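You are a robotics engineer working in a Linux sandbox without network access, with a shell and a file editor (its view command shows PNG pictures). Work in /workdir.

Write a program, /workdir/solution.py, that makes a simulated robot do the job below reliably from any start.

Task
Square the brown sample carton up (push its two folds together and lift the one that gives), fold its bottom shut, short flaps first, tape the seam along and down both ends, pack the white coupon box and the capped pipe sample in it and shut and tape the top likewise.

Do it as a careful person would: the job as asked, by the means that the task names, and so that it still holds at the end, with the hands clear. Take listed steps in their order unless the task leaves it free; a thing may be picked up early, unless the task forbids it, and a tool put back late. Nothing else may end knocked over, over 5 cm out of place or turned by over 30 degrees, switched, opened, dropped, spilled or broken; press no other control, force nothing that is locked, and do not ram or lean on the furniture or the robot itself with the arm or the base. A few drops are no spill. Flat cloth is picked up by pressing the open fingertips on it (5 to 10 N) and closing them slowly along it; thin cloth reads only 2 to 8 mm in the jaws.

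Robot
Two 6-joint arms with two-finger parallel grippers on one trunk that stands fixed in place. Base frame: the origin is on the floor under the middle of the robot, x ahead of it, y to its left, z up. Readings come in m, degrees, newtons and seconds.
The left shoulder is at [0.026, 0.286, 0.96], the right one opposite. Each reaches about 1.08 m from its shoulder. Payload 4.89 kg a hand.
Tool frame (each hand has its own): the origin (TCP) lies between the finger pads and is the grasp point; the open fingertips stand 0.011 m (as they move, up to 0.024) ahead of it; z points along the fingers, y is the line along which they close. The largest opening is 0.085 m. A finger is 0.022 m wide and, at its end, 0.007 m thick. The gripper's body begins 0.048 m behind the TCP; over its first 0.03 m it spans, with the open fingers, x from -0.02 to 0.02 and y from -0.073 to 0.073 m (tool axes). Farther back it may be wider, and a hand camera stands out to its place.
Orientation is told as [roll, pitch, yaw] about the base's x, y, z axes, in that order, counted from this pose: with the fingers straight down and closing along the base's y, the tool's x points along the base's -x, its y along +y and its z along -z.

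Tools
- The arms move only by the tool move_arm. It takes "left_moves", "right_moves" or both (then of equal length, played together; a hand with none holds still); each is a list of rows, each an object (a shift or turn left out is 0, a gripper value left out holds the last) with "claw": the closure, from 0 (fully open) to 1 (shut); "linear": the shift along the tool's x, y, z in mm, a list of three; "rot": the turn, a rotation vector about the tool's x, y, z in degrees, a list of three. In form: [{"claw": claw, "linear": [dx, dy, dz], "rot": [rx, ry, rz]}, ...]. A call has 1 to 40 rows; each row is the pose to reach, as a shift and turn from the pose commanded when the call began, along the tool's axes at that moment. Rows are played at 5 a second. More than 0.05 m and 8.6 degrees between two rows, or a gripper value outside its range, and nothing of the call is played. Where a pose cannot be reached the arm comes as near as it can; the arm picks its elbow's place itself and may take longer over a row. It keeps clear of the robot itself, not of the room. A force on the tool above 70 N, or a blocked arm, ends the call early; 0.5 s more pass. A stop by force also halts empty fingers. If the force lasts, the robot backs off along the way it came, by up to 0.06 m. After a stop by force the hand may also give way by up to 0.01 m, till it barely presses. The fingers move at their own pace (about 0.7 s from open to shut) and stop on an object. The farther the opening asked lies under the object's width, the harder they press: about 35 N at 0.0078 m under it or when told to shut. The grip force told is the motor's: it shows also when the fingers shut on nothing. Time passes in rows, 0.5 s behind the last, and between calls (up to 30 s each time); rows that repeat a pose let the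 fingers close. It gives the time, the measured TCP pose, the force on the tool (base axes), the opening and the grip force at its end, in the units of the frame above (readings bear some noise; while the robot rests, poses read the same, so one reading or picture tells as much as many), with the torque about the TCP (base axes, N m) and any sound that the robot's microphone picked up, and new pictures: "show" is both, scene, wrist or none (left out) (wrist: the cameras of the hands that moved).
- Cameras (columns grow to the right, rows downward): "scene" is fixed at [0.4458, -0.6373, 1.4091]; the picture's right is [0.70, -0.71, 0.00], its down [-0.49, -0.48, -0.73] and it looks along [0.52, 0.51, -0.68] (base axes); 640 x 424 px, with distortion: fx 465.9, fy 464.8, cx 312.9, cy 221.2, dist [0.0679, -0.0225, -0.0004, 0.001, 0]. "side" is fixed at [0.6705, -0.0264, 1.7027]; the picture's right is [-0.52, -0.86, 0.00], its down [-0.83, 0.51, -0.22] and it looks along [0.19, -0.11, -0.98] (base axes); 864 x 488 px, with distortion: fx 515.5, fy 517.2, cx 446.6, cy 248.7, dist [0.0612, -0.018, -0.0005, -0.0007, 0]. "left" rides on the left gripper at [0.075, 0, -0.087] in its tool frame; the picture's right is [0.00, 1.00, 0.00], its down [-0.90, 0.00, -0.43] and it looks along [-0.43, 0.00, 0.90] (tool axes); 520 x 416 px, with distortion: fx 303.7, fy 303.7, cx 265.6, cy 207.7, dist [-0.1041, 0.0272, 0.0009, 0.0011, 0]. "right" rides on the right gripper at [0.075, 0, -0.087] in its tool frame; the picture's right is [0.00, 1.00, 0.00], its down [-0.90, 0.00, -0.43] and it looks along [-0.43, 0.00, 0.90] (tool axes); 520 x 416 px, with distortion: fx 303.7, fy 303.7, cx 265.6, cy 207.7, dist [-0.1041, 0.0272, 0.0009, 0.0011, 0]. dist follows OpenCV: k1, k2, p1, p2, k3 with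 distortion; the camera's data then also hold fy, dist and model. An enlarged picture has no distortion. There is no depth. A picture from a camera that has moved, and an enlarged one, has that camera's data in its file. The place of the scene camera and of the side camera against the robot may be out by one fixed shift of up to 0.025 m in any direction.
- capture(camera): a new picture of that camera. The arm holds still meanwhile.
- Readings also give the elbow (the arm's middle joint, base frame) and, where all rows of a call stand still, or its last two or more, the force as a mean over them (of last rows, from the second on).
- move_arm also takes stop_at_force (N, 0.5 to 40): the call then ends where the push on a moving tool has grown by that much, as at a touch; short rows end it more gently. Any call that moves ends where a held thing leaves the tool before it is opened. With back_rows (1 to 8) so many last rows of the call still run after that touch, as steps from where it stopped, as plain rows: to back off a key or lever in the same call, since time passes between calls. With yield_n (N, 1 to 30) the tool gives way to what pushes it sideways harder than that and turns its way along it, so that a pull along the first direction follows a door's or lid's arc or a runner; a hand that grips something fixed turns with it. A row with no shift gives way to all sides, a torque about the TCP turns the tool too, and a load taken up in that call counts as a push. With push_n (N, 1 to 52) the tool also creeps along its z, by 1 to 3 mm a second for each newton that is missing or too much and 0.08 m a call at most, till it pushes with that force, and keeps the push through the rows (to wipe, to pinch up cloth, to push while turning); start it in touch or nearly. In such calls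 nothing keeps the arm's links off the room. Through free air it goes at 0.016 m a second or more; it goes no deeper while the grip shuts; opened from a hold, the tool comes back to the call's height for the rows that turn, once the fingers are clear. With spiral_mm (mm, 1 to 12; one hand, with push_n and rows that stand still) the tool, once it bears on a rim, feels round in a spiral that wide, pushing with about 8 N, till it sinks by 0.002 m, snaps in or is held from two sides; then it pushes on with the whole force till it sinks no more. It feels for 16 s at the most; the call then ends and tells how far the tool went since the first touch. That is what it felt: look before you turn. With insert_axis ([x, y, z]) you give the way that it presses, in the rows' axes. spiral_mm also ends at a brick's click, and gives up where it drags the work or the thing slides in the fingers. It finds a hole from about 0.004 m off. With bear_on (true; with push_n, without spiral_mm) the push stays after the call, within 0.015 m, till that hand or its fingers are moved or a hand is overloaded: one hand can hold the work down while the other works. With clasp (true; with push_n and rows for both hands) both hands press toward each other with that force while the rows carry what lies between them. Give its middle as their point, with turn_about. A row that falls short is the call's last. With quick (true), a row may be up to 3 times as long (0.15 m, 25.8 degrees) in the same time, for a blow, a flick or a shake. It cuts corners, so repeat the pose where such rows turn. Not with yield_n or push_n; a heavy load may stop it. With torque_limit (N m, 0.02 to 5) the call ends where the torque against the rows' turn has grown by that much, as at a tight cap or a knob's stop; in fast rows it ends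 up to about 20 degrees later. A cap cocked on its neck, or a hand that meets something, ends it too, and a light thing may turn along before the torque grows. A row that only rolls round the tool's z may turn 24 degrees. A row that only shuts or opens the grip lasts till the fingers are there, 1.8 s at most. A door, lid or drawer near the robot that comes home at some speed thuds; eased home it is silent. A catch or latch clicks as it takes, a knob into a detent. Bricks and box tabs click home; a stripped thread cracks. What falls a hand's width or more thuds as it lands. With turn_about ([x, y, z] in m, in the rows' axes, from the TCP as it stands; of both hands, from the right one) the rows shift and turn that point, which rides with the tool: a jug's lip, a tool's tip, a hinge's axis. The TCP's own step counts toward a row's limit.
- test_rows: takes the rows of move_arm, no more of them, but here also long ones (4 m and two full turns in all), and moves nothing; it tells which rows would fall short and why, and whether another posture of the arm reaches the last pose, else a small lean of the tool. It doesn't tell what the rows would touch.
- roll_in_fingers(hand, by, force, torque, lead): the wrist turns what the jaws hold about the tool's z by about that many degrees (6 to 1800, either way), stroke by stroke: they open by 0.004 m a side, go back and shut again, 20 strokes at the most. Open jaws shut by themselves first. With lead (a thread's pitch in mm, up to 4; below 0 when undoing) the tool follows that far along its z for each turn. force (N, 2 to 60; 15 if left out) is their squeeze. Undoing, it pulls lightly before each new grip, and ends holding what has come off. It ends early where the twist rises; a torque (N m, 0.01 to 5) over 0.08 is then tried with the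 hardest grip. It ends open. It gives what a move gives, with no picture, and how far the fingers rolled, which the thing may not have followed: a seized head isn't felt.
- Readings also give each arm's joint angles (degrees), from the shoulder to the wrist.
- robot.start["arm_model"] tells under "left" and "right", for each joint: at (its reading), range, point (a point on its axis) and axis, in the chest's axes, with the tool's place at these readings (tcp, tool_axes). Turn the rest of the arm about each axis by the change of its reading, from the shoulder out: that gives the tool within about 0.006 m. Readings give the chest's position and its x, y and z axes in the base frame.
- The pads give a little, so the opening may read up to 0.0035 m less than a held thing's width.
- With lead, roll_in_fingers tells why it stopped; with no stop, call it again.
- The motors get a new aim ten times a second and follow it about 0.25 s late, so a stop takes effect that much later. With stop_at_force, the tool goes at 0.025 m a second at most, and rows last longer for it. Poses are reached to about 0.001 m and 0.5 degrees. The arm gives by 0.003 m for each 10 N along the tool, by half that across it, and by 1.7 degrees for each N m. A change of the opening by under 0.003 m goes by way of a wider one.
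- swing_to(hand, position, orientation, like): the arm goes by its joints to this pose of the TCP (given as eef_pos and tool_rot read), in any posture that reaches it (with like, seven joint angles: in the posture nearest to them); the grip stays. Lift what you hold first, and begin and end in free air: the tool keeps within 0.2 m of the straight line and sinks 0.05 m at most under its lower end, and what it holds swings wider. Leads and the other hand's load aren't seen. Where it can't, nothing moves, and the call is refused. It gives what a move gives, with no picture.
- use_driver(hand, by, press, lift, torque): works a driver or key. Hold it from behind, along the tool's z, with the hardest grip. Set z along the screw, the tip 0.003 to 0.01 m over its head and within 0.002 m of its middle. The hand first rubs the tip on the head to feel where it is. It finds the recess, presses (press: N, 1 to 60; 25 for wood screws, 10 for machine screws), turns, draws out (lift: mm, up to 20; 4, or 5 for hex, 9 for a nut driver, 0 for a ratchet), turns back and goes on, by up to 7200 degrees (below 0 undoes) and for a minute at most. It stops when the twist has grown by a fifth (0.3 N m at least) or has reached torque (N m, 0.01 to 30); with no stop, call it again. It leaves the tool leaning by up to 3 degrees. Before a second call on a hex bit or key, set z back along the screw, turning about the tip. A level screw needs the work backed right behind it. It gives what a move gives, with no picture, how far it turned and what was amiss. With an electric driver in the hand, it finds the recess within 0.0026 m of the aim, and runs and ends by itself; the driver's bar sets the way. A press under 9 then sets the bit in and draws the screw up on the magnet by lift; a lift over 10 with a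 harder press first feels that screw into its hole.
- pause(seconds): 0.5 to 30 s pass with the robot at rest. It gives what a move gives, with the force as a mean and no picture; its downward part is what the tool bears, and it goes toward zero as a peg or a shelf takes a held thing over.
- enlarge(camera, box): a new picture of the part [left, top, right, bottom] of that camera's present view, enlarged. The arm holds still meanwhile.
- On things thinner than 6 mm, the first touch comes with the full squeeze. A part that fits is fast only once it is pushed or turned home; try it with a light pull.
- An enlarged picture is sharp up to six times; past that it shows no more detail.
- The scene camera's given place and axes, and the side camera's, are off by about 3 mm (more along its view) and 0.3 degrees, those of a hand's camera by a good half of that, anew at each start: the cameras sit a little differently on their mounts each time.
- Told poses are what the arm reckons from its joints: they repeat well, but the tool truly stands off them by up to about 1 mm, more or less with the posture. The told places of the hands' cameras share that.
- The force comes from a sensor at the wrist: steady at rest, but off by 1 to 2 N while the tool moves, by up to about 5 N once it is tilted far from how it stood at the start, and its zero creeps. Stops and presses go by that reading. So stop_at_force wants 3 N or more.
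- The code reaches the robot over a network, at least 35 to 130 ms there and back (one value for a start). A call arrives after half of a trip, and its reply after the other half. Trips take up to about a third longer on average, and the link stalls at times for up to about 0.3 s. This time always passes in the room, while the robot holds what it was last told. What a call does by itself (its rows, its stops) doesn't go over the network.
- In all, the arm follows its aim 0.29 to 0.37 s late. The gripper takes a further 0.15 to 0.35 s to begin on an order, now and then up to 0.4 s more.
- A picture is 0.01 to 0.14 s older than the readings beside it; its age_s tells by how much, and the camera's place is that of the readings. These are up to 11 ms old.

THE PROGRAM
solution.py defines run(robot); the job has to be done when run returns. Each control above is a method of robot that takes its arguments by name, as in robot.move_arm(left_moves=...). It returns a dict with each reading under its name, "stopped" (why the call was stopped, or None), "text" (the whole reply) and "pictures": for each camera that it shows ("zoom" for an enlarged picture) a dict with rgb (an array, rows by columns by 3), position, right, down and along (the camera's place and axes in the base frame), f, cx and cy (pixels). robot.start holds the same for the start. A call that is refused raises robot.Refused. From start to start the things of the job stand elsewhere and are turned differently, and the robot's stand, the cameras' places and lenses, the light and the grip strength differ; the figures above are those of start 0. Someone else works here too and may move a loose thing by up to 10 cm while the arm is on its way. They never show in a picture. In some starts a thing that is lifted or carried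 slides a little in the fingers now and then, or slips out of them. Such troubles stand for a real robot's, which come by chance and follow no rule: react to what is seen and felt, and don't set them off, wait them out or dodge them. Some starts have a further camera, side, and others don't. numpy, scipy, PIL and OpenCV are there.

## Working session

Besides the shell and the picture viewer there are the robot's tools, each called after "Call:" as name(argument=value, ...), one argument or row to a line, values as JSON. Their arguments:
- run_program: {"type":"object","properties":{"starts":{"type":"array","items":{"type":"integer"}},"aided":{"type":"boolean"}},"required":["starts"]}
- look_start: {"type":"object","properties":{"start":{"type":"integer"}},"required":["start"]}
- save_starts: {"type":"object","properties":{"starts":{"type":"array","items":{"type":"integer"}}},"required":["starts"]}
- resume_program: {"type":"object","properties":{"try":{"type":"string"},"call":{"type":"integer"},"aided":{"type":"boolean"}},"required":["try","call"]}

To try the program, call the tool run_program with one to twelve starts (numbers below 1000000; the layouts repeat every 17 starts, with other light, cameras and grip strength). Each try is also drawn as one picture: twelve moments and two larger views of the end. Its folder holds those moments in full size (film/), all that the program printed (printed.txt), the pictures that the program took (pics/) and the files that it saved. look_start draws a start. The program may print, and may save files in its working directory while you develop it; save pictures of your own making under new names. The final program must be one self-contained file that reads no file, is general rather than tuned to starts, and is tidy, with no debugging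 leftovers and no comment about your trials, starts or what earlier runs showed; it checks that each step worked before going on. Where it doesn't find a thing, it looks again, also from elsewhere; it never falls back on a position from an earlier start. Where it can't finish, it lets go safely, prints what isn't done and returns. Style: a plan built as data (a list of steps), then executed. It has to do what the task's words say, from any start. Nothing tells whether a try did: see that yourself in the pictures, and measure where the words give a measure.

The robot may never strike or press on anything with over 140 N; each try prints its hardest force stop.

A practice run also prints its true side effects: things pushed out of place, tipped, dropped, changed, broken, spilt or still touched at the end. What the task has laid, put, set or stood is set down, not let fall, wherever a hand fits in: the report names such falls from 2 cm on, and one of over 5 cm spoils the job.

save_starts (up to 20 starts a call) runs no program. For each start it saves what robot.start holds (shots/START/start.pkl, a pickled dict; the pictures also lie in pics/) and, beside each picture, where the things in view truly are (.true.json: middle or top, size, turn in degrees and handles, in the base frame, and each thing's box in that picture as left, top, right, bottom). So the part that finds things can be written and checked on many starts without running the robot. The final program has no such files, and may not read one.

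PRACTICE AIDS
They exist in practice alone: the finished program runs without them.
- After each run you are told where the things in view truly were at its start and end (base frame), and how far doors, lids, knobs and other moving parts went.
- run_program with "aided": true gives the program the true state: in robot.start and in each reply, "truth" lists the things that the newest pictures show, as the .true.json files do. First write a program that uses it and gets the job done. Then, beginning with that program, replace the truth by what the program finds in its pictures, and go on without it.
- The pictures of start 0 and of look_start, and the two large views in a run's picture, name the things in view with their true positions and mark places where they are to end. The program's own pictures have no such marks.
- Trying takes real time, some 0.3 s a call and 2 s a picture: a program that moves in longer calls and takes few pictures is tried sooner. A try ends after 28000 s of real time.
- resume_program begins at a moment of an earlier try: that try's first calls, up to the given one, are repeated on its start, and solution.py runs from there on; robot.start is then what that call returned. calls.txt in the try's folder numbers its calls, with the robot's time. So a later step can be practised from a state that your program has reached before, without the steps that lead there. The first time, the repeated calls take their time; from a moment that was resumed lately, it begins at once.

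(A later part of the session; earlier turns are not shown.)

Call:
run_program(
  starts=[112,113,114,115,116,117,118,119,120,121,122,123],
)

```text
start 112: the program ran to its end; ended at 870 s after 398 calls; force stops 0; side effects: none; picture: runs/049_start112/film.png
truly, at the start (base frame, m): brown sample carton middle [0.746, -0.197, 0.742], turned -102.0 degrees; white coupon box middle [0.67, 0.033, 0.756], turned -72.0 degrees; brown sample carton inside top [0.703, -0.188, 0.818], turned -102.0 degrees; capped pipe sample middle [0.762, 0.198, 0.762], turned -94.0 degrees; brown sample carton back bottom flap middle [0.628, -0.325, 0.751], turned to 0.0 degrees (shut 90.0, open 0.0); brown sample carton right bottom flap middle [0.625, -0.361, 0.744], turned to -0.0 degrees (shut 90.0, open 0.0); brown sample carton back wall middle [0.715, -0.344, 0.751], turned to 178.0 degrees (shut 90.0, open 0.0); brown sample carton right wall middle [0.708, -0.378, 0.744], turned to 2.0 degrees (shut 90.0, open 0.0); brown sample carton front bottom flap middle [0.659, -0.179, 0.742], turned to 0.0 degrees (shut 90.0, open 0.0); brown sample carton left bottom flap middle [0.671, -0.145, 0.748], turned to 0.0 degrees (shut 90.0, open 0.0); brown sample carton back top flap middle [0.802, -0.362, 0.751], turned to 0.0 degrees (shut 90.0, open 0.0); brown sample carton left wall middle [0.754, -0.163, 0.748], turned to 2.0 degrees (shut 90.0, open 0.0); brown sample carton right top flap middle [0.791, -0.396, 0.744], turned to -0.0 degrees (shut 90.0, open 0.0); brown sample carton front top flap middle [0.833, -0.216, 0.742], turned to 0.0 degrees (shut 90.0, open 0.0); brown sample carton left top flap middle [0.837, -0.181, 0.748], turned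 to 0.0 degrees (shut 90.0, open 0.0)
truly, at the end (base frame, m): brown sample carton middle [0.723, 0.023, 0.792], turned 2.0 degrees; white coupon box middle [0.73, -0.092, 0.763], turned -179.0 degrees; brown sample carton inside top [0.725, -0.054, 0.748], turned 2.0 degrees; capped pipe sample middle [0.727, -0.017, 0.765], turned 103.0 degrees; brown sample carton back top flap middle [0.731, -0.093, 0.843], turned to 90.0 degrees (shut 90.0, open 0.0); brown sample carton front top flap middle [0.724, -0.016, 0.843], turned to 90.3 degrees (shut 90.0, open 0.0); brown sample carton left top flap middle [0.654, -0.055, 0.839], turned to 90.0 degrees (shut 90.0, open 0.0); brown sample carton back wall middle [0.732, -0.131, 0.792], turned to 92.0 degrees (shut 90.0, open 0.0); brown sample carton right top flap middle [0.801, -0.053, 0.839], turned to 90.1 degrees (shut 90.0, open 0.0); brown sample carton left wall middle [0.615, -0.057, 0.792], turned to 88.0 degrees (shut 90.0, open 0.0)
truly, parts that move: brown sample carton back bottom flap turns from 90 (shut) to 0 (open) degrees: 0 at the start, 0 to 90.3 on the way, 90 at the end; brown sample carton right bottom flap turns from 90 (shut) to 0 (open) degrees: -0 at the start, -0.7 to 164 on the way, 89.7 at the end; brown sample carton back wall turns from 90 (shut) to 0 (open) degrees: 178 at the start, 45 to 178 on the way, 92 at the end; brown sample carton right wall turns from 90 (shut) to 0 (open) degrees: 2 at the start, 2 to 135 on the way, 88 at the end; brown sample carton front bottom flap turns from 90 (shut) to 0 (open) degrees: 0 at the start, -0.6 to 90.3 on the way, 90 at the end; brown sample carton left bottom flap turns from 90 (shut) to 0 (open) degrees: 0 at the start, -3.1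 to 164.1 on the way, 89.7 at the end; brown sample carton back top flap turns from 90 (shut) to 0 (open) degrees: 0 at the start, 0 to 90.3 on the way, 90 at the end; brown sample carton left wall turns from 90 (shut) to 0 (open) degrees: 2 at the start, 2 to 135 on the way, 88 at the end
The carton is packed, shut and taped.

start 113: the program ran to its end; ended at 1198 s after 530 calls; force stops 0; side effects: none; picture: runs/049_start113/film.png
truly, at the start (base frame, m): brown sample carton middle [0.848, -0.18, 0.742], turned -99.0 degrees; white coupon box middle [0.879, 0.112, 0.756], turned 18.0 degrees; brown sample carton inside top [0.804, -0.173, 0.818], turned -99.0 degrees; capped pipe sample middle [0.854, -0.012, 0.762], turned -84.0 degrees; brown sample carton back bottom flap middle [0.737, -0.314, 0.751], turned to 0.0 degrees (shut 90.0, open 0.0); brown sample carton back wall middle [0.825, -0.328, 0.751], turned to 178.0 degrees (shut 90.0, open 0.0); red tape gun middle [0.834, -0.586, 0.769], turned 10.0 degrees; brown sample carton back top flap middle [0.913, -0.341, 0.751], turned to 0.0 degrees (shut 90.0, open 0.0); brown sample carton front bottom flap middle [0.76, -0.166, 0.742], turned to 0.0 degrees (shut 90.0, open 0.0); brown sample carton left bottom flap middle [0.769, -0.132, 0.748], turned to 0.0 degrees (shut 90.0, open 0.0)
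truly, at the end (base frame, m): brown sample carton middle [0.723, 0.029, 0.792], turned 1.0 degrees; white coupon box middle [0.724, -0.077, 0.763], turned -179.0 degrees; brown sample carton inside top [0.724, -0.048, 0.748], turned 1.0 degrees; capped pipe sample middle [0.725, 0.001, 0.765], turned 113.0 degrees; brown sample carton front top flap middle [0.723, -0.009, 0.843], turned to 90.3 degrees (shut 90.0, open 0.0); brown sample carton back top flap middle [0.728, -0.087, 0.843], turned to 90.1 degrees (shut 90.0, open 0.0); brown sample carton left top flap middle [0.652, -0.048, 0.839], turned to 90.0 degrees (shut 90.0, open 0.0); brown sample carton back wall middle [0.729, -0.125, 0.792], turned to 91.5 degrees (shut 90.0, open 0.0); brown sample carton right top flap middle [0.799, -0.048, 0.839], turned to 90.1 degrees (shut 90.0, open 0.0); brown sample carton left wall middle [0.614, -0.05, 0.792], turned to 88.5 degrees (shut 90.0, open 0.0)
truly, parts that move: brown sample carton back bottom flap turns from 90 (shut) to 0 (open) degrees: 0 at the start, 0 to 90.3 on the way, 90 at the end; brown sample carton back wall turns from 90 (shut) to 0 (open) degrees: 178 at the start, 45 to 178 on the way, 91.5 at the end; brown sample carton back top flap turns from 90 (shut) to 0 (open) degrees: 0 at the start, 0 to 90.3 on the way, 90.1 at the end; brown sample carton front bottom flap turns from 90 (shut) to 0 (open) degrees: 0 at the start, -0.4 to 90.3 on the way, 90 at the end; brown sample carton left bottom flap turns from 90 (shut) to 0 (open) degrees: 0 at the start, -3 to 166.2 on the way, 89.7 at the end; brown sample carton right bottom flap turns from 90 (shut) to 0 (open) degrees: -0 at the start, -1.5 to 159.3 on the way, 89.7 at the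 end; brown sample carton right wall turns from 90 (shut) to 0 (open) degrees: 2 at the start, 2 to 135 on the way, 88.5 at the end; brown sample carton left wall turns from 90 (shut) to 0 (open) degrees: 2 at the start, 2 to 135 on the way, 88.5 at the end
Trouble at 'slide the flat carton between the hands': the flat carton is not on the work spot
Trouble at 'tape the top': a move ended early: stopped in row 10 (right hand): the held thing left the tool; the commanded pose is now the measured one
The carton is packed, shut and taped.

start 114: the program ran to its end; ended at 924 s after 416 calls; force stops 0; side effects: none; picture: runs/049_start114/film.png
truly, at the start (base frame, m): brown sample carton middle [0.809, -0.096, 0.742], turned -108.0 degrees; white coupon box middle [0.85, 0.141, 0.756], turned -101.0 degrees; brown sample carton inside top [0.767, -0.082, 0.818], turned -108.0 degrees; capped pipe sample middle [0.734, 0.128, 0.762], turned -92.0 degrees; brown sample carton right wall middle [0.752, -0.272, 0.744], turned to 2.0 degrees (shut 90.0, open 0.0); brown sample carton right bottom flap middle [0.671, -0.245, 0.744], turned to -0.0 degrees (shut 90.0, open 0.0); brown sample carton back wall middle [0.763, -0.238, 0.751], turned to 178.0 degrees (shut 90.0, open 0.0); brown sample carton back bottom flap middle [0.679, -0.211, 0.751], turned to 0.0 degrees (shut 90.0, open 0.0); red tape gun middle [0.821, -0.478, 0.769], turned -1.0 degrees; brown sample carton right top flap middle [0.833, -0.298, 0.744], turned to -0.0 degrees (shut 90.0, open 0.0); brown sample carton back top flap middle [0.848, -0.266, 0.751], turned to 0.0 degrees (shut 90.0, open 0.0); brown sample carton left bottom flap middle [0.739, -0.036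, 0.748], turned to 0.0 degrees (shut 90.0, open 0.0); brown sample carton front bottom flap middle [0.725, -0.068, 0.742], turned to 0.0 degrees (shut 90.0, open 0.0); brown sample carton front top flap middle [0.894, -0.123, 0.742], turned to 0.0 degrees (shut 90.0, open 0.0)
truly, at the end (base frame, m): brown sample carton middle [0.726, 0.025, 0.792], turned 0.0 degrees; white coupon box middle [0.726, -0.089, 0.763], turned 180.0 degrees; capped pipe sample middle [0.727, -0.014, 0.765], turned 105.0 degrees; brown sample carton back top flap middle [0.729, -0.091, 0.843], turned to 90.1 degrees (shut 90.0, open 0.0); brown sample carton front top flap middle [0.726, -0.013, 0.843], turned to 90.3 degrees (shut 90.0, open 0.0); brown sample carton left top flap middle [0.654, -0.052, 0.839], turned to 90.0 degrees (shut 90.0, open 0.0); brown sample carton back wall middle [0.729, -0.129, 0.792], turned to 90.8 degrees (shut 90.0, open 0.0); brown sample carton right top flap middle [0.801, -0.052, 0.839], turned to 90.1 degrees (shut 90.0, open 0.0); brown sample carton left wall middle [0.616, -0.053, 0.792], turned to 89.2 degrees (shut 90.0, open 0.0)
truly, parts that move: brown sample carton right wall turns from 90 (shut) to 0 (open) degrees: 2 at the start, 2 to 135 on the way, 89.2 at the end; brown sample carton right bottom flap turns from 90 (shut) to 0 (open) degrees: -0 at the start, -0 to 156.8 on the way, 89.7 at the end; brown sample carton back wall turns from 90 (shut) to 0 (open) degrees: 178 at the start, 45 to 178 on the way, 90.8 at the end; brown sample carton back bottom flap turns from 90 (shut) to 0 (open) degrees: 0 at the start, 0 to 90.4 on the way, 90 at the end; brown sample carton right top flap turns from 90 (shut) to 0 (open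) degrees: -0 at the start, -0 to 163.1 on the way, 90.1 at the end; brown sample carton back top flap turns from 90 (shut) to 0 (open) degrees: 0 at the start, 0 to 90.3 on the way, 90.1 at the end; brown sample carton left bottom flap turns from 90 (shut) to 0 (open) degrees: 0 at the start, -2.2 to 166.5 on the way, 89.7 at the end; brown sample carton front bottom flap turns from 90 (shut) to 0 (open) degrees: 0 at the start, -0.4 to 90.3 on the way, 90 at the end
The carton is packed, shut and taped.

start 115: the program ran to its end; ended at 1190 s after 557 calls; force stops 0; side effects: none; picture: runs/049_start115/film.png
truly, at the start (base frame, m): brown sample carton middle [0.8, -0.063, 0.742], turned -61.0 degrees; white coupon box middle [0.753, 0.143, 0.756], turned -20.0 degrees; brown sample carton inside top [0.761, -0.084, 0.818], turned -61.0 degrees; capped pipe sample middle [0.769, 0.312, 0.762], turned -158.0 degrees; brown sample carton back bottom flap middle [0.795, -0.237, 0.751], turned to 0.0 degrees (shut 90.0, open 0.0); brown sample carton front bottom flap middle [0.723, -0.106, 0.742], turned to 0.0 degrees (shut 90.0, open 0.0); brown sample carton left bottom flap middle [0.709, -0.073, 0.748], turned to 0.0 degrees (shut 90.0, open 0.0); brown sample carton back wall middle [0.873, -0.194, 0.751], turned to 178.0 degrees (shut 90.0, open 0.0); brown sample carton left wall middle [0.783, -0.032, 0.748], turned to 2.0 degrees (shut 90.0, open 0.0); brown sample carton back top flap middle [0.951, -0.151, 0.751], turned to 0.0 degrees (shut 90.0, open 0.0); red tape gun middle [0.883, -0.425, 0.769], turned 3.0 degrees; brown sample carton front top flap middle [0.878, -0.02, 0.742], turned to 0.0 degrees (shut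 90.0, open 0.0); brown sample carton left top flap middle [0.858, 0.009, 0.748], turned to 0.0 degrees (shut 90.0, open 0.0)
truly, at the end (base frame, m): brown sample carton middle [0.726, 0.033, 0.793], turned 0.0 degrees; white coupon box middle [0.728, -0.08, 0.763], turned -177.0 degrees; brown sample carton inside top [0.726, -0.044, 0.748], turned 0.0 degrees; capped pipe sample middle [0.728, -0.004, 0.766], turned 37.0 degrees; brown sample carton front top flap middle [0.726, 0.024, 0.88], turned to 13.5 degrees (shut 90.0, open 0.0); brown sample carton back top flap middle [0.729, -0.119, 0.881], turned to 3.2 degrees (shut 90.0, open 0.0); brown sample carton left top flap middle [0.654, -0.044, 0.837], turned to 94.1 degrees (shut 90.0, open 0.0); brown sample carton back wall middle [0.729, -0.121, 0.792], turned to 91.0 degrees (shut 90.0, open 0.0); brown sample carton right top flap middle [0.801, -0.044, 0.845], turned to 81.8 degrees (shut 90.0, open 0.0); brown sample carton left wall middle [0.615, -0.045, 0.793], turned to 89.0 degrees (shut 90.0, open 0.0)
truly, parts that move: brown sample carton back bottom flap turns from 90 (shut) to 0 (open) degrees: 0 at the start, 0 to 90.3 on the way, 89.9 at the end; brown sample carton front bottom flap turns from 90 (shut) to 0 (open) degrees: 0 at the start, -0.4 to 90.3 on the way, 89.9 at the end; brown sample carton left bottom flap turns from 90 (shut) to 0 (open) degrees: 0 at the start, -2.1 to 162.9 on the way, 89.7 at the end; brown sample carton back wall turns from 90 (shut) to 0 (open) degrees: 178 at the start, 45 to 178 on the way, 91 at the end; brown sample carton left wall turns from 90 (shut) to 0 (open) degrees: 2 at the start, 2 to 135 on the way, 89 at the end; brown sample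 carton back top flap turns from 90 (shut) to 0 (open) degrees: 0 at the start, -0.1 to 13.8 on the way, 3.2 at the end; brown sample carton front top flap turns from 90 (shut) to 0 (open) degrees: 0 at the start, -1.5 to 29.5 on the way, 13.5 at the end; brown sample carton left top flap turns from 90 (shut) to 0 (open) degrees: 0 at the start, -0.6 to 172 on the way, 94.1 at the end
on the tool changed by as much as was asked; the commanded pose now lies on the row's line, as far along as the tool got
Trouble at 'fold the top's long flaps': the carton does not have the shape that it should
Trouble at 'fold the top's long flaps': a move ended early: stopped in row 10 (right hand): the force on the tool changed by as much as was asked; the commanded pose now lies on the row's line, as far along as the tool got
Trouble at 'fold the top's long flaps': the carton does not have the shape that it should
Trouble at 'fold the top's long flaps': a move ended early: stopped in row 10 (right hand): the force on the tool changed by as much as was asked; the commanded pose now lies on the row's line, as far along as the tool got
Trouble at 'fold the top's long flaps': the carton does not have the shape that it should
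Trouble at 'fold the top's long flaps': a move ended early: stopped in row 10 (right hand): the force on the tool changed by as much as was asked; the commanded pose now lies on the row's line, as far along as the tool got
Trouble at 'fold the top's long flaps': the carton does not have the shape that it should
Trouble at 'fold the top's long flaps': a move ended early: stopped in row 10 (right hand): the force on the tool changed by as much as was asked; the commanded pose now lies on the row's line, as far along as the tool got
Trouble at 'fold the top's long flaps': the carton does not have the shape that it should
Trouble at 'fold the top's long flaps': a move ended early: stopped in row 10 (right hand): the force on the tool changed by as much as was asked; the commanded pose now lies on the row's line, as far along as the tool got
Trouble at 'fold the top's long flaps': the carton does not have the shape that it should
Trouble at 'fold the top's long flaps': a move ended early: stopped in row 10 (right hand): the force on the tool changed by as much as was asked; the commanded pose now lies on the row's line, as far along as the tool got
Trouble at 'fold the top's long flaps': the carton does not have the shape that it should
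Trouble at 'fold the top's long flaps': a move ended early: stopped in row 10 (right hand): the force on the tool changed by as much as was asked; the commanded pose now lies on the row's line, as far along as the tool got
Trouble at 'fold the top's long flaps': the carton does not have the shape that it should
Not done: fold the top's long flaps; tape the top; leave the tape gun in its place after the top.

start 116: the program ran to its end; ended at 1201 s after 370 calls; force stops 0; side effects: none; picture: runs/049_start116/film.png
truly, at the start (base frame, m): brown sample carton middle [0.815, 0.071, 0.742], turned -84.0 degrees; white coupon box middle [0.946, 0.244, 0.756], turned 60.0 degrees; brown sample carton inside top [0.771, 0.067, 0.818], turned -84.0 degrees; capped pipe sample middle [0.801, 0.246, 0.762], turned 120.0 degrees; brown sample carton back bottom flap middle [0.741, -0.087, 0.751], turned to 0.0 degrees (shut 90.0, open 0.0); brown sample carton right bottom flap middle [0.749, -0.121, 0.744], turned to -0.0 degrees (shut 90.0, open 0.0); brown sample carton front bottom flap middle [0.727, 0.063, 0.742], turned to 0.0 degrees (shut 90.0, open 0.0); brown sample carton back wall middle [0.83, -0.078, 0.751], turned to 178.0 degrees (shut 90.0, open 0.0); brown sample carton left bottom flap middle [0.727, 0.098, 0.748], turned to 0.0 degrees (shut 90.0, open 0.0); red tape gun middle [0.824, -0.308, 0.769], turned 11.0 degrees
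truly, at the end (base frame, m): brown sample carton middle [0.44, -0.13, 0.053], turned -66.0 degrees; white coupon box middle [0.804, 0.306, 0.756], turned 1.0 degrees; brown sample carton inside top [0.371, -0.162, 0.008], turned -66.0 degrees; capped pipe sample middle [0.685, 0.304, 0.762], turned 126.0 degrees
truly, parts that move: brown sample carton back bottom flap turns from 90 (shut) to 0 (open) degrees: 0 at the start, 0 to 90.3 on the way, 90.1 at the end; brown sample carton right bottom flap turns from 90 (shut) to 0 (open) degrees: -0 at the start, -0.1 to 160.8 on the way, 90 at the end; brown sample carton front bottom flap turns from 90 (shut) to 0 (open) degrees: 0 at the start, 0 to 90.3 on the way, 90.3 at the end; brown sample carton back wall turns from 90 (shut) to 0 (open) degrees: 178 at the start, 45 to 178 on the way, 91.4 at the end; brown sample carton left bottom flap turns from 90 (shut) to 0 (open) degrees: 0 at the start, -1.8 to 162.1 on the way, 90 at the end; brown sample carton left wall turns from 90 (shut) to 0 (open) degrees: 2 at the start, 2 to 135 on the way, 88.5 at the end; brown sample carton left top flap turns from 90 (shut) to 0 (open) degrees: 0 at the start, 0 to 0 on the way, 0 at the end; brown sample carton front top flap turns from 90 (shut) to 0 (open) degrees: 0 at the start, 0 to 1.4 on the way, 1.3 at the end
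Trouble at 'leave the tape gun in its place after the bottom': the tape gun is nowhere in sight
Trouble at 'leave the tape gun in its place after the bottom': the tape gun is not back in its place
Trouble at 'leave the tape gun in its place after the bottom': the right fingers stand 0.0000 m apart, not 0.0340 m
Trouble at 'leave the tape gun in its place after the bottom': the tape gun is not back in its place
Trouble at 'leave the tape gun in its place after the bottom': the carton is nowhere in sight
Not done: leave the tape gun in its place after the bottom; tip the carton on its end; tip the carton upright; turn the carton crosswise; pack the coupon box; pack the pipe sample; fold the top's short flaps; turn the top seam toward the robot; fold the top's long flaps; tape the top; leave the tape gun in its place after the top.

start 117: the program ran to its end; ended at 894 s after 413 calls; force stops 0; side effects: none; picture: runs/049_start117/film.png
truly, at the start (base frame, m): brown sample carton middle [0.767, -0.012, 0.742], turned -89.0 degrees; white coupon box middle [0.801, 0.162, 0.756], turned 93.0 degrees; brown sample carton inside top [0.723, -0.013, 0.818], turned -89.0 degrees; capped pipe sample middle [0.658, 0.127, 0.762], turned -108.0 degrees; brown sample carton back bottom flap middle [0.68, -0.163, 0.751], turned to 0.0 degrees (shut 90.0, open 0.0); brown sample carton front bottom flap middle [0.678, -0.013, 0.742], turned to 0.0 degrees (shut 90.0, open 0.0); brown sample carton back wall middle [0.769, -0.162, 0.751], turned to 178.0 degrees (shut 90.0, open 0.0); brown sample carton left bottom flap middle [0.682, 0.022, 0.748], turned to 0.0 degrees (shut 90.0, open 0.0); brown sample carton left wall middle [0.767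, 0.023, 0.748], turned to 2.0 degrees (shut 90.0, open 0.0); brown sample carton back top flap middle [0.858, -0.161, 0.751], turned to 0.0 degrees (shut 90.0, open 0.0)
truly, at the end (base frame, m): brown sample carton middle [0.721, 0.028, 0.792], turned 1.0 degrees; white coupon box middle [0.725, -0.085, 0.763], turned 3.0 degrees; brown sample carton inside top [0.722, -0.049, 0.748], turned 1.0 degrees; capped pipe sample middle [0.726, -0.006, 0.765], turned 93.0 degrees; brown sample carton front top flap middle [0.721, -0.011, 0.843], turned to 90.3 degrees (shut 90.0, open 0.0); brown sample carton back top flap middle [0.727, -0.088, 0.843], turned to 90.1 degrees (shut 90.0, open 0.0); brown sample carton left top flap middle [0.651, -0.049, 0.839], turned to 90.0 degrees (shut 90.0, open 0.0); brown sample carton back wall middle [0.728, -0.126, 0.792], turned to 92.0 degrees (shut 90.0, open 0.0); brown sample carton right top flap middle [0.798, -0.049, 0.839], turned to 90.1 degrees (shut 90.0, open 0.0); brown sample carton left wall middle [0.612, -0.051, 0.792], turned to 88.0 degrees (shut 90.0, open 0.0)
truly, parts that move: brown sample carton back bottom flap turns from 90 (shut) to 0 (open) degrees: 0 at the start, 0 to 90.3 on the way, 90 at the end; brown sample carton front bottom flap turns from 90 (shut) to 0 (open) degrees: 0 at the start, -0.9 to 90.3 on the way, 90 at the end; brown sample carton back wall turns from 90 (shut) to 0 (open) degrees: 178 at the start, 45 to 178 on the way, 92 at the end; brown sample carton left bottom flap turns from 90 (shut) to 0 (open) degrees: 0 at the start, -3.5 to 164 on the way, 89.7 at the end; brown sample carton left wall turns from 90 (shut) to 0 (open) degrees: 2 at the start, 2 to 135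 on the way, 88 at the end; brown sample carton back top flap turns from 90 (shut) to 0 (open) degrees: 0 at the start, -0.1 to 90.3 on the way, 90.1 at the end; brown sample carton right bottom flap turns from 90 (shut) to 0 (open) degrees: -0 at the start, -1.3 to 163.2 on the way, 89.7 at the end; brown sample carton left top flap turns from 90 (shut) to 0 (open) degrees: 0 at the start, 0 to 163.7 on the way, 90 at the end
The carton is packed, shut and taped.

start 118: the program ran to its end; ended at 706 s after 352 calls; force stops 0; side effects: none; picture: runs/049_start118/film.png
truly, at the start (base frame, m): brown sample carton middle [0.762, 0.065, 0.742], turned -68.0 degrees; white coupon box middle [0.812, 0.238, 0.756], turned 10.0 degrees; brown sample carton inside top [0.721, 0.049, 0.818], turned -68.0 degrees; capped pipe sample middle [0.707, 0.239, 0.762], turned -34.0 degrees; brown sample carton back bottom flap middle [0.735, -0.107, 0.751], turned to 0.0 degrees (shut 90.0, open 0.0); brown sample carton front bottom flap middle [0.68, 0.032, 0.742], turned to 0.0 degrees (shut 90.0, open 0.0); brown sample carton left bottom flap middle [0.67, 0.067, 0.748], turned to 0.0 degrees (shut 90.0, open 0.0); brown sample carton right bottom flap middle [0.752, -0.138, 0.744], turned to -0.0 degrees (shut 90.0, open 0.0); brown sample carton left wall middle [0.749, 0.098, 0.748], turned to 2.0 degrees (shut 90.0, open 0.0); brown sample carton back wall middle [0.818, -0.074, 0.751], turned to 178.0 degrees (shut 90.0, open 0.0); brown sample carton right wall middle [0.831, -0.107, 0.744], turned to 2.0 degrees (shut 90.0, open 0.0); brown sample carton left top flap middle [0.828, 0.129, 0.748], turned to 0.0 degrees (shut 90.0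, open 0.0)
truly, at the end (base frame, m): brown sample carton middle [0.73, 0.026, 0.866], turned 178.0 degrees; white coupon box middle [0.812, 0.238, 0.756], turned 10.0 degrees; brown sample carton inside top [0.728, -0.051, 0.911], turned 178.0 degrees; capped pipe sample middle [0.707, 0.239, 0.762], turned -34.0 degrees; brown sample carton back bottom flap middle [0.723, -0.09, 0.917], turned to 90.0 degrees (shut 90.0, open 0.0); brown sample carton right bottom flap middle [0.652, -0.05, 0.913], turned to 90.0 degrees (shut 90.0, open 0.0); brown sample carton front bottom flap middle [0.729, -0.012, 0.917], turned to 90.3 degrees (shut 90.0, open 0.0); brown sample carton back wall middle [0.721, -0.128, 0.866], turned to 91.6 degrees (shut 90.0, open 0.0); brown sample carton left bottom flap middle [0.799, -0.052, 0.913], turned to 90.0 degrees (shut 90.0, open 0.0); brown sample carton right wall middle [0.614, -0.048, 0.866], turned to 88.4 degrees (shut 90.0, open 0.0); brown sample carton left wall middle [0.838, -0.054, 0.866], turned to 88.4 degrees (shut 90.0, open 0.0); red tape gun middle [0.678, -0.294, 0.769], turned -100.0 degrees; brown sample carton back top flap middle [0.721, -0.127, 0.778], turned to 0.8 degrees (shut 90.0, open 0.0); brown sample carton front top flap middle [0.73, 0.025, 0.778], turned to 1.0 degrees (shut 90.0, open 0.0); brown sample carton right top flap middle [0.614, -0.047, 0.782], turned to -0.0 degrees (shut 90.0, open 0.0)
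truly, parts that move: brown sample carton back bottom flap turns from 90 (shut) to 0 (open) degrees: 0 at the start, 0 to 90.3 on the way, 90 at the end; brown sample carton front bottom flap turns from 90 (shut) to 0 (open) degrees: 0 at the start, -0.7 to 90.3 on the way, 90.3 at the end; brown sample carton left bottom flap turns from 90 (shut) to 0 (open) degrees: 0 at the start, -2.4 to 162.4 on the way, 90 at the end; brown sample carton right bottom flap turns from 90 (shut) to 0 (open) degrees: -0 at the start, -1.1 to 164.9 on the way, 90 at the end; brown sample carton left wall turns from 90 (shut) to 0 (open) degrees: 2 at the start, 2 to 135 on the way, 88.4 at the end; brown sample carton back wall turns from 90 (shut) to 0 (open) degrees: 178 at the start, 45 to 178 on the way, 91.6 at the end; brown sample carton right wall turns from 90 (shut) to 0 (open) degrees: 2 at the start, 2 to 135 on the way, 88.4 at the end; brown sample carton left top flap turns from 90 (shut) to 0 (open) degrees: 0 at the start, 0 to 0 on the way, 0 at the end
 'leave the tape gun in its place after the bottom': the tape gun is not back in its place
Trouble at 'leave the tape gun in its place after the bottom': a move ended early: stopped in row 2 (right hand): the force on the tool changed by as much as was asked; the commanded pose now lies on the row's line, as far along as the tool got
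Trouble at 'leave the tape gun in its place after the bottom': the tape gun is not back in its place
Trouble at 'leave the tape gun in its place after the bottom': a move ended early: stopped in row 2 (right hand): the force on the tool changed by as much as was asked; the commanded pose now lies on the row's line, as far along as the tool got
Trouble at 'leave the tape gun in its place after the bottom': the tape gun is not back in its place
Trouble at 'leave the tape gun in its place after the bottom': a move ended early: stopped in row 2 (right hand): the force on the tool changed by as much as was asked; the commanded pose now lies on the row's line, as far along as the tool got
Trouble at 'leave the tape gun in its place after the bottom': the tape gun is not back in its place
Trouble at 'leave the tape gun in its place after the bottom': a move ended early: stopped in row 2 (right hand): the force on the tool changed by as much as was asked; the commanded pose now lies on the row's line, as far along as the tool got
Trouble at 'leave the tape gun in its place after the bottom': the tape gun is not back in its place
Trouble at 'leave the tape gun in its place after the bottom': a move ended early: stopped in row 2 (right hand): the force on the tool changed by as much as was asked; the commanded pose now lies on the row's line, as far along as the tool got
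Trouble at 'leave the tape gun in its place after the bottom': the tape gun is not back in its place
Trouble at 'leave the tape gun in its place after the bottom': a move ended early: stopped in row 2 (right hand): the force on the tool changed by as much as was asked; the commanded pose now lies on the row's line, as far along as the tool got
Trouble at 'leave the tape gun in its place after the bottom': the tape gun is not back in its place
Not done: leave the tape gun in its place after the bottom; tip the carton on its end; tip the carton upright; turn the carton crosswise; pack the coupon box; pack the pipe sample; fold the top's short flaps; turn the top seam toward the robot; fold the top's long flaps; tape the top; leave the tape gun in its place after the top.

start 119: the program ran to its end; ended at 934 s after 424 calls; force stops 0; side effects: none; picture: runs/049_start119/film.png
truly, at the start (base frame, m): brown sample carton middle [0.806, -0.149, 0.742], turned -80.0 degrees; white coupon box middle [0.887, 0.082, 0.756], turned -154.0 degrees; brown sample carton inside top [0.763, -0.156, 0.818], turned -80.0 degrees; capped pipe sample middle [0.86, 0.173, 0.762], turned 8.0 degrees; brown sample carton back bottom flap middle [0.744, -0.311, 0.751], turned to 0.0 degrees (shut 90.0, open 0.0); brown sample carton front bottom flap middle [0.719, -0.163, 0.742], turned to 0.0 degrees (shut 90.0, open 0.0); brown sample carton left bottom flap middle [0.717, -0.128, 0.748], turned to 0.0 degrees (shut 90.0, open 0.0); brown sample carton back wall middle [0.832, -0.296, 0.751], turned to 178.0 degrees (shut 90.0, open 0.0); brown sample carton left wall middle [0.801, -0.114, 0.748], turned to 2.0 degrees (shut 90.0, open 0.0);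 brown sample carton back top flap middle [0.919, -0.281, 0.751], turned to 0.0 degrees (shut 90.0, open 0.0); brown sample carton front top flap middle [0.894, -0.134, 0.742], turned to 0.0 degrees (shut 90.0, open 0.0); brown sample carton left top flap middle [0.884, -0.1, 0.748], turned to 0.0 degrees (shut 90.0, open 0.0)
truly, at the end (base frame, m): brown sample carton middle [0.725, 0.025, 0.792], turned 1.0 degrees; white coupon box middle [0.724, -0.087, 0.763], turned 1.0 degrees; brown sample carton inside top [0.727, -0.052, 0.748], turned 1.0 degrees; capped pipe sample middle [0.723, -0.01, 0.765], turned -146.0 degrees; brown sample carton back top flap middle [0.731, -0.09, 0.843], turned to 90.1 degrees (shut 90.0, open 0.0); brown sample carton front top flap middle [0.726, -0.013, 0.843], turned to 90.3 degrees (shut 90.0, open 0.0); brown sample carton left top flap middle [0.655, -0.052, 0.839], turned to 90.0 degrees (shut 90.0, open 0.0); brown sample carton back wall middle [0.732, -0.129, 0.792], turned to 91.6 degrees (shut 90.0, open 0.0); brown sample carton right top flap middle [0.802, -0.052, 0.839], turned to 90.1 degrees (shut 90.0, open 0.0); brown sample carton left wall middle [0.617, -0.054, 0.792], turned to 88.4 degrees (shut 90.0, open 0.0)
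truly, parts that move: brown sample carton back bottom flap turns from 90 (shut) to 0 (open) degrees: 0 at the start, 0 to 90.3 on the way, 90 at the end; brown sample carton front bottom flap turns from 90 (shut) to 0 (open) degrees: 0 at the start, -0.1 to 90.3 on the way, 90 at the end; brown sample carton left bottom flap turns from 90 (shut) to 0 (open) degrees: 0 at the start, -1.6 to 163.9 on the way, 89.7 at the end; brown sample carton back wall turns from 90 (shut) to 0 (open) degrees: 178 at the start, 45 to 178 on the way, 91.6 at the end; brown sample carton left wall turns from 90 (shut) to 0 (open) degrees: 2 at the start, 2 to 135 on the way, 88.4 at the end; brown sample carton back top flap turns from 90 (shut) to 0 (open) degrees: 0 at the start, -0.5 to 90.3 on the way, 90.1 at the end; brown sample carton front top flap turns from 90 (shut) to 0 (open) degrees: 0 at the start, -0.4 to 90.3 on the way, 90.3 at the end; brown sample carton left top flap turns from 90 (shut) to 0 (open) degrees: 0 at the start, 0 to 163.6 on the way, 90 at the end
The carton is packed, shut and taped.

start 120: the program ran to its end; ended at 879 s after 399 calls; force stops 0; side effects: none; picture: runs/049_start120/film.png
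truly, at the start (base frame, m): brown sample carton middle [0.797, -0.136, 0.742], turned -76.0 degrees; white coupon box middle [0.664, 0.089, 0.756], turned -53.0 degrees; brown sample carton inside top [0.753, -0.147, 0.818], turned -76.0 degrees; capped pipe sample middle [0.792, 0.222, 0.762], turned -123.0 degrees; brown sample carton back bottom flap middle [0.748, -0.303, 0.751], turned to 0.0 degrees (shut 90.0, open 0.0); brown sample carton front bottom flap middle [0.711, -0.158, 0.742], turned to 0.0 degrees (shut 90.0, open 0.0); brown sample carton left bottom flap middle [0.706, -0.123, 0.748], turned to 0.0 degrees (shut 90.0, open 0.0); brown sample carton back wall middle [0.834, -0.281, 0.751], turned to 178.0 degrees (shut 90.0, open 0.0); brown sample carton left wall middle [0.788, -0.102, 0.748], turned to 2.0 degrees (shut 90.0, open 0.0); brown sample carton back top flap middle [0.92, -0.259, 0.751], turned to 0.0 degrees (shut 90.0, open 0.0); brown sample carton front top flap middle [0.883, -0.114, 0.742], turned to 0.0 degrees (shut 90.0, open 0.0); brown sample carton left top flap middle [0.87, -0.081, 0.748], turned to 0.0 degrees (shut 90.0, open 0.0); red tape gun middle [0.882, -0.488, 0.769], turned 2.0 degrees
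truly, at the end (base frame, m): brown sample carton middle [0.725, 0.026, 0.792], turned 1.0 degrees; white coupon box middle [0.727, -0.09, 0.763], turned -179.0 degrees; brown sample carton inside top [0.726, -0.051, 0.748], turned 1.0 degrees; capped pipe sample middle [0.73, -0.015, 0.765], turned 68.0 degrees; brown sample carton back top flap middle [0.73, -0.09, 0.843], turned to 90.1 degrees (shut 90.0, open 0.0); brown sample carton front top flap middle [0.726, -0.012, 0.843], turned to 90.3 degrees (shut 90.0, open 0.0); brown sample carton left top flap middle [0.654, -0.051, 0.839], turned to 90.0 degrees (shut 90.0, open 0.0); brown sample carton back wall middle [0.731, -0.128, 0.792], turned to 91.4 degrees (shut 90.0, open 0.0); brown sample carton right top flap middle [0.802, -0.05, 0.839], turned to 90.1 degrees (shut 90.0, open 0.0); brown sample carton left wall middle [0.616, -0.053, 0.792], turned to 88.6 degrees (shut 90.0, open 0.0)
truly, parts that move: brown sample carton back bottom flap turns from 90 (shut) to 0 (open) degrees: 0 at the start, 0 to 90.3 on the way, 90 at the end; brown sample carton front bottom flap turns from 90 (shut) to 0 (open) degrees: 0 at the start, -0.6 to 90.3 on the way, 90 at the end; brown sample carton left bottom flap turns from 90 (shut) to 0 (open) degrees: 0 at the start, -3.7 to 164.8 on the way, 89.7 at the end; brown sample carton back wall turns from 90 (shut) to 0 (open) degrees: 178 at the start, 45 to 178 on the way, 91.4 at the end; brown sample carton left wall turns from 90 (shut) to 0 (open) degrees: 2 at the start, 2 to 135 on the way, 88.6 at the end; brown sample carton back top flap turns from 90 (shut) to 0 (open) degrees: 0 at the start, 0 to 90.3 on the way, 90.1 at the end; brown sample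 carton front top flap turns from 90 (shut) to 0 (open) degrees: 0 at the start, -0.1 to 90.3 on the way, 90.3 at the end; brown sample carton left top flap turns from 90 (shut) to 0 (open) degrees: 0 at the start, 0 to 164.2 on the way, 90 at the end
The carton is packed, shut and taped.

start 121: the program ran to its end; ended at 1603 s after 426 calls; force stops 0; side effects: none; picture: runs/049_start121/film.png
truly, at the start (base frame, m): brown sample carton middle [0.781, 0.004, 0.742], turned -99.0 degrees; white coupon box middle [0.809, 0.193, 0.756], turned -103.0 degrees; brown sample carton inside top [0.737, 0.011, 0.818], turned -99.0 degrees; capped pipe sample middle [0.73, 0.247, 0.762], turned 161.0 degrees; brown sample carton back bottom flap middle [0.669, -0.13, 0.751], turned to 0.0 degrees (shut 90.0, open 0.0); brown sample carton right bottom flap middle [0.667, -0.165, 0.744], turned to -0.0 degrees (shut 90.0, open 0.0); brown sample carton back wall middle [0.757, -0.144, 0.751], turned to 178.0 degrees (shut 90.0, open 0.0); brown sample carton right wall middle [0.751, -0.179, 0.744], turned to 2.0 degrees (shut 90.0, open 0.0); brown sample carton front bottom flap middle [0.693, 0.018, 0.742], turned to 0.0 degrees (shut 90.0, open 0.0); brown sample carton left bottom flap middle [0.703, 0.052, 0.748], turned to 0.0 degrees (shut 90.0, open 0.0); brown sample carton right top flap middle [0.835, -0.192, 0.744], turned to -0.0 degrees (shut 90.0, open 0.0); brown sample carton back top flap middle [0.845, -0.158, 0.751], turned to 0.0 degrees (shut 90.0, open 0.0); brown sample carton left wall middle [0.786, 0.039, 0.748], turned to 2.0 degrees (shut 90.0, open 0.0); brown sample carton front top flap middle [0.869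, -0.01, 0.742], turned to 0.0 degrees (shut 90.0, open 0.0); brown sample carton left top flap middle [0.87, 0.025, 0.748], turned to 0.0 degrees (shut 90.0, open 0.0)
truly, at the end (base frame, m): brown sample carton middle [0.732, 0.034, 0.866], turned 177.0 degrees; white coupon box middle [0.854, 0.195, 0.756], turned 0.0 degrees; brown sample carton inside top [0.728, -0.043, 0.911], turned 177.0 degrees; capped pipe sample middle [0.73, 0.247, 0.762], turned 161.0 degrees; brown sample carton front bottom flap middle [0.73, 0.004, 0.94], turned to 52.4 degrees (shut 90.0, open 0.0); brown sample carton back bottom flap middle [0.719, -0.089, 0.94], turned to 52.4 degrees (shut 90.0, open 0.0); brown sample carton right bottom flap middle [0.651, -0.04, 0.914], turned to 89.4 degrees (shut 90.0, open 0.0); brown sample carton back wall middle [0.717, -0.119, 0.866], turned to 92.6 degrees (shut 90.0, open 0.0); brown sample carton right wall middle [0.613, -0.036, 0.866], turned to 87.4 degrees (shut 90.0, open 0.0); brown sample carton left bottom flap middle [0.798, -0.045, 0.914], turned to 89.5 degrees (shut 90.0, open 0.0); brown sample carton left wall middle [0.836, -0.049, 0.866], turned to 87.4 degrees (shut 90.0, open 0.0); brown sample carton front top flap middle [0.732, 0.033, 0.778], turned to 1.1 degrees (shut 90.0, open 0.0); brown sample carton back top flap middle [0.717, -0.119, 0.778], turned to 0.7 degrees (shut 90.0, open 0.0); brown sample carton right top flap middle [0.613, -0.036, 0.782], turned to -0.0 degrees (shut 90.0, open 0.0); red tape gun middle [0.786, -0.442, 0.827], turned -15.0 degrees
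truly, parts that move: brown sample carton back bottom flap turns from 90 (shut) to 0 (open) degrees: 0 at the start, 0 to 90.3 on the way, 52.4 at the end; brown sample carton right bottom flap turns from 90 (shut) to 0 (open) degrees: -0 at the start, -1 to 162 on the way, 89.4 at the end; brown sample carton back wall turns from 90 (shut) to 0 (open) degrees: 178 at the start, 45 to 178 on the way, 92.6 at the end; brown sample carton right wall turns from 90 (shut) to 0 (open) degrees: 2 at the start, 2 to 135 on the way, 87.4 at the end; brown sample carton front bottom flap turns from 90 (shut) to 0 (open) degrees: 0 at the start, -0.1 to 90.3 on the way, 52.4 at the end; brown sample carton left bottom flap turns from 90 (shut) to 0 (open) degrees: 0 at the start, -2 to 165 on the way, 89.5 at the end; brown sample carton right top flap turns from 90 (shut) to 0 (open) degrees: -0 at the start, -0 to -0 on the way, -0 at the end; brown sample carton back top flap turns from 90 (shut) to 0 (open) degrees: 0 at the start, 0 to 0.7 on the way, 0.7 at the end
Trouble at 'tape the bottom': a move ended early: stopped in row 13 (right hand): the held thing left the tool; the commanded pose is now the measured one
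Trouble at 'tape the bottom': the carton does not have the shape that it should
Trouble at 'tape the bottom': the tape gun is nowhere in sight
Trouble at 'tape the bottom': the carton does not have the shape that it should
Trouble at 'tape the bottom': the tape gun is nowhere in sight
Trouble at 'tape the bottom': the carton does not have the shape that it should
Trouble at 'tape the bottom': the tape gun is nowhere in sight
Trouble at 'tape the bottom': the carton does not have the shape that it should
Trouble at 'tape the bottom': the tape gun is nowhere in sight
Trouble at 'tape the bottom': the carton does not have the shape that it should
Trouble at 'tape the bottom': the tape gun is nowhere in sight
Trouble at 'tape the bottom': the carton does not have the shape that it should
Trouble at 'tape the bottom': the tape gun is nowhere in sight
Trouble at 'tape the bottom': the carton does not have the shape that it should
Trouble at 'tape the bottom': the tape gun is nowhere in sight
Trouble at 'tape the bottom': the carton does not have the shape that it should
Trouble at 'tape the bottom': the tape gun is nowhere in sight
Trouble at 'tape the bottom': the carton does not have the shape that it should
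Trouble at 'tape the bottom': the tape gun is nowhere in sight
Trouble at 'tape the bottom': the carton does not have the shape that it should
Trouble at 'tape the bottom': the tape gun is nowhere in sight
Trouble at 'tape the bottom': the carton does not have the shape that it should
Trouble at 'tape the bottom': the tape gun is nowhere in sight
Trouble at 'tape the bottom': the carton does not have the shape that it should
Not done: tape the bottom; leave the tape gun in its place after the bottom; tip the carton on its end; tip the carton upright; turn the carton crosswise; pack the coupon box; pack the pipe sample; fold the top's short flaps; turn the top seam toward the robot; fold the top's long flaps; tape the top; leave the tape gun in its place after the top.

start 122: the program ran to its end; ended at 1104 s after 473 calls; force stops 0; side effects: none; picture: runs/049_start122/film.png
truly, at the start (base frame, m): brown sample carton middle [0.701, -0.291, 0.742], turned -73.0 degrees; white coupon box middle [0.844, -0.059, 0.756], turned 67.0 degrees; brown sample carton inside top [0.658, -0.304, 0.818], turned -73.0 degrees; capped pipe sample middle [0.651, -0.096, 0.762], turned -170.0 degrees; brown sample carton back bottom flap middle [0.66, -0.461, 0.751], turned to 0.0 degrees (shut 90.0, open 0.0); brown sample carton right bottom flap middle [0.674, -0.493, 0.744], turned to -0.0 degrees (shut 90.0, open 0.0); brown sample carton front bottom flap middle [0.616, -0.317, 0.742], turned to 0.0 degrees (shut 90.0, open 0.0); brown sample carton back wall middle [0.745, -0.434, 0.751], turned to 178.0 degrees (shut 90.0, open 0.0); brown sample carton left bottom flap middle [0.609, -0.283, 0.748], turned to 0.0 degrees (shut 90.0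, open 0.0); brown sample carton right wall middle [0.755, -0.468, 0.744], turned to 2.0 degrees (shut 90.0, open 0.0); brown sample carton left wall middle [0.69, -0.258, 0.748], turned to 2.0 degrees (shut 90.0, open 0.0); brown sample carton back top flap middle [0.83, -0.408, 0.751], turned to 0.0 degrees (shut 90.0, open 0.0); brown sample carton right top flap middle [0.836, -0.443, 0.744], turned to -0.0 degrees (shut 90.0, open 0.0); brown sample carton front top flap middle [0.785, -0.265, 0.742], turned to 0.0 degrees (shut 90.0, open 0.0); red tape gun middle [0.817, -0.669, 0.769], turned 16.0 degrees; brown sample carton left top flap middle [0.771, -0.233, 0.748], turned to 0.0 degrees (shut 90.0, open 0.0)
truly, at the end (base frame, m): brown sample carton middle [0.723, 0.025, 0.792], turned 1.0 degrees; white coupon box middle [0.724, -0.084, 0.763], turned -179.0 degrees; brown sample carton inside top [0.724, -0.052, 0.748], turned 1.0 degrees; capped pipe sample middle [0.726, -0.011, 0.765], turned 37.0 degrees; brown sample carton front top flap middle [0.724, -0.014, 0.843], turned to 90.3 degrees (shut 90.0, open 0.0); brown sample carton back top flap middle [0.728, -0.091, 0.843], turned to 90.1 degrees (shut 90.0, open 0.0); brown sample carton left top flap middle [0.652, -0.053, 0.839], turned to 90.3 degrees (shut 90.0, open 0.0); brown sample carton back wall middle [0.729, -0.129, 0.792], turned to 91.1 degrees (shut 90.0, open 0.0); brown sample carton right top flap middle [0.799, -0.051, 0.839], turned to 90.3 degrees (shut 90.0, open 0.0); brown sample carton left wall middle [0.614, -0.055, 0.792], turned to 88.9 degrees (shut 90.0, open 0.0)
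truly, parts that move: brown sample carton back bottom flap turns from 90 (shut) to 0 (open) degrees: 0 at the start, 0 to 90.4 on the way, 90 at the end; brown sample carton right bottom flap turns from 90 (shut) to 0 (open) degrees: -0 at the start, -0.4 to 159.6 on the way, 89.7 at the end; brown sample carton front bottom flap turns from 90 (shut) to 0 (open) degrees: 0 at the start, -0.4 to 90.4 on the way, 90 at the end; brown sample carton back wall turns from 90 (shut) to 0 (open) degrees: 178 at the start, 45 to 178 on the way, 91.1 at the end; brown sample carton left bottom flap turns from 90 (shut) to 0 (open) degrees: 0 at the start, -2.8 to 166.7 on the way, 89.7 at the end; brown sample carton right wall turns from 90 (shut) to 0 (open) degrees: 2 at the start, 2 to 135 on the way, 88.9 at the end; brown sample carton left wall turns from 90 (shut) to 0 (open) degrees: 2 at the start, 2 to 135 on the way, 88.9 at the end; brown sample carton back top flap turns from 90 (shut) to 0 (open) degrees: 0 at the start, 0 to 90.4 on the way, 90.1 at the end
The carton is packed, shut and taped.

start 123: the program ran to its end; ended at 868 s after 407 calls; force stops 0; side effects: none; picture: runs/049_start123/film.png
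truly, at the start (base frame, m): brown sample carton middle [0.857, -0.057, 0.742], turned -83.0 degrees; white coupon box middle [0.998, 0.248, 0.756], turned -28.0 degrees; brown sample carton inside top [0.813, -0.062, 0.818], turned -83.0 degrees; capped pipe sample middle [0.815, 0.23, 0.762], turned -21.0 degrees; brown sample carton back bottom flap middle [0.787, -0.216, 0.751], turned to 0.0 degrees (shut 90.0, open 0.0); red tape gun middle [0.844, -0.395, 0.769], turned -12.0 degrees; brown sample carton back wall middle [0.875, -0.205, 0.751], turned to 178.0 degrees (shut 90.0, open 0.0); brown sample carton front bottom flap middle [0.769, -0.067, 0.742], turned to 0.0 degrees (shut 90.0, open 0.0); brown sample carton left bottom flap middle [0.768, -0.032, 0.748], turned to 0.0 degrees (shut 90.0, open 0.0); brown sample carton back top flap middle [0.963, -0.194, 0.751], turned to 0.0 degrees (shut 90.0, open 0.0); brown sample carton left wall middle [0.853, -0.022, 0.748], turned to 2.0 degrees (shut 90.0, open 0.0)
truly, at the end (base frame, m): brown sample carton middle [0.724, 0.027, 0.792], turned 1.0 degrees; white coupon box middle [0.729, -0.088, 0.763], turned -178.0 degrees; brown sample carton inside top [0.725, -0.05, 0.748], turned 1.0 degrees; capped pipe sample middle [0.727, -0.014, 0.765], turned 170.0 degrees; brown sample carton back top flap middle [0.729, -0.088, 0.843], turned to 90.1 degrees (shut 90.0, open 0.0); brown sample carton front top flap middle [0.725, -0.011, 0.843], turned to 90.3 degrees (shut 90.0, open 0.0); brown sample carton left top flap middle [0.653, -0.05, 0.839], turned to 90.0 degrees (shut 90.0, open 0.0); brown sample carton back wall middle [0.73, -0.127, 0.792], turned to 91.4 degrees (shut 90.0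, open 0.0); brown sample carton right top flap middle [0.8, -0.05, 0.839], turned to 90.1 degrees (shut 90.0, open 0.0); brown sample carton left wall middle [0.615, -0.052, 0.792], turned to 88.6 degrees (shut 90.0, open 0.0)
truly, parts that move: brown sample carton back bottom flap turns from 90 (shut) to 0 (open) degrees: 0 at the start, 0 to 90.3 on the way, 90 at the end; brown sample carton back wall turns from 90 (shut) to 0 (open) degrees: 178 at the start, 45 to 178 on the way, 91.4 at the end; brown sample carton front bottom flap turns from 90 (shut) to 0 (open) degrees: 0 at the start, -1.2 to 90.3 on the way, 90 at the end; brown sample carton left bottom flap turns from 90 (shut) to 0 (open) degrees: 0 at the start, -3.4 to 163 on the way, 89.7 at the end; brown sample carton back top flap turns from 90 (shut) to 0 (open) degrees: 0 at the start, 0 to 90.3 on the way, 90.1 at the end; brown sample carton left wall turns from 90 (shut) to 0 (open) degrees: 2 at the start, 2 to 135 on the way, 88.6 at the end; brown sample carton right bottom flap turns from 90 (shut) to 0 (open) degrees: -0 at the start, -0.5 to 160.6 on the way, 89.7 at the end; brown sample carton left top flap turns from 90 (shut) to 0 (open) degrees: 0 at the start, 0 to 161.6 on the way, 90 at the end
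The carton is packed, shut and taped.
```

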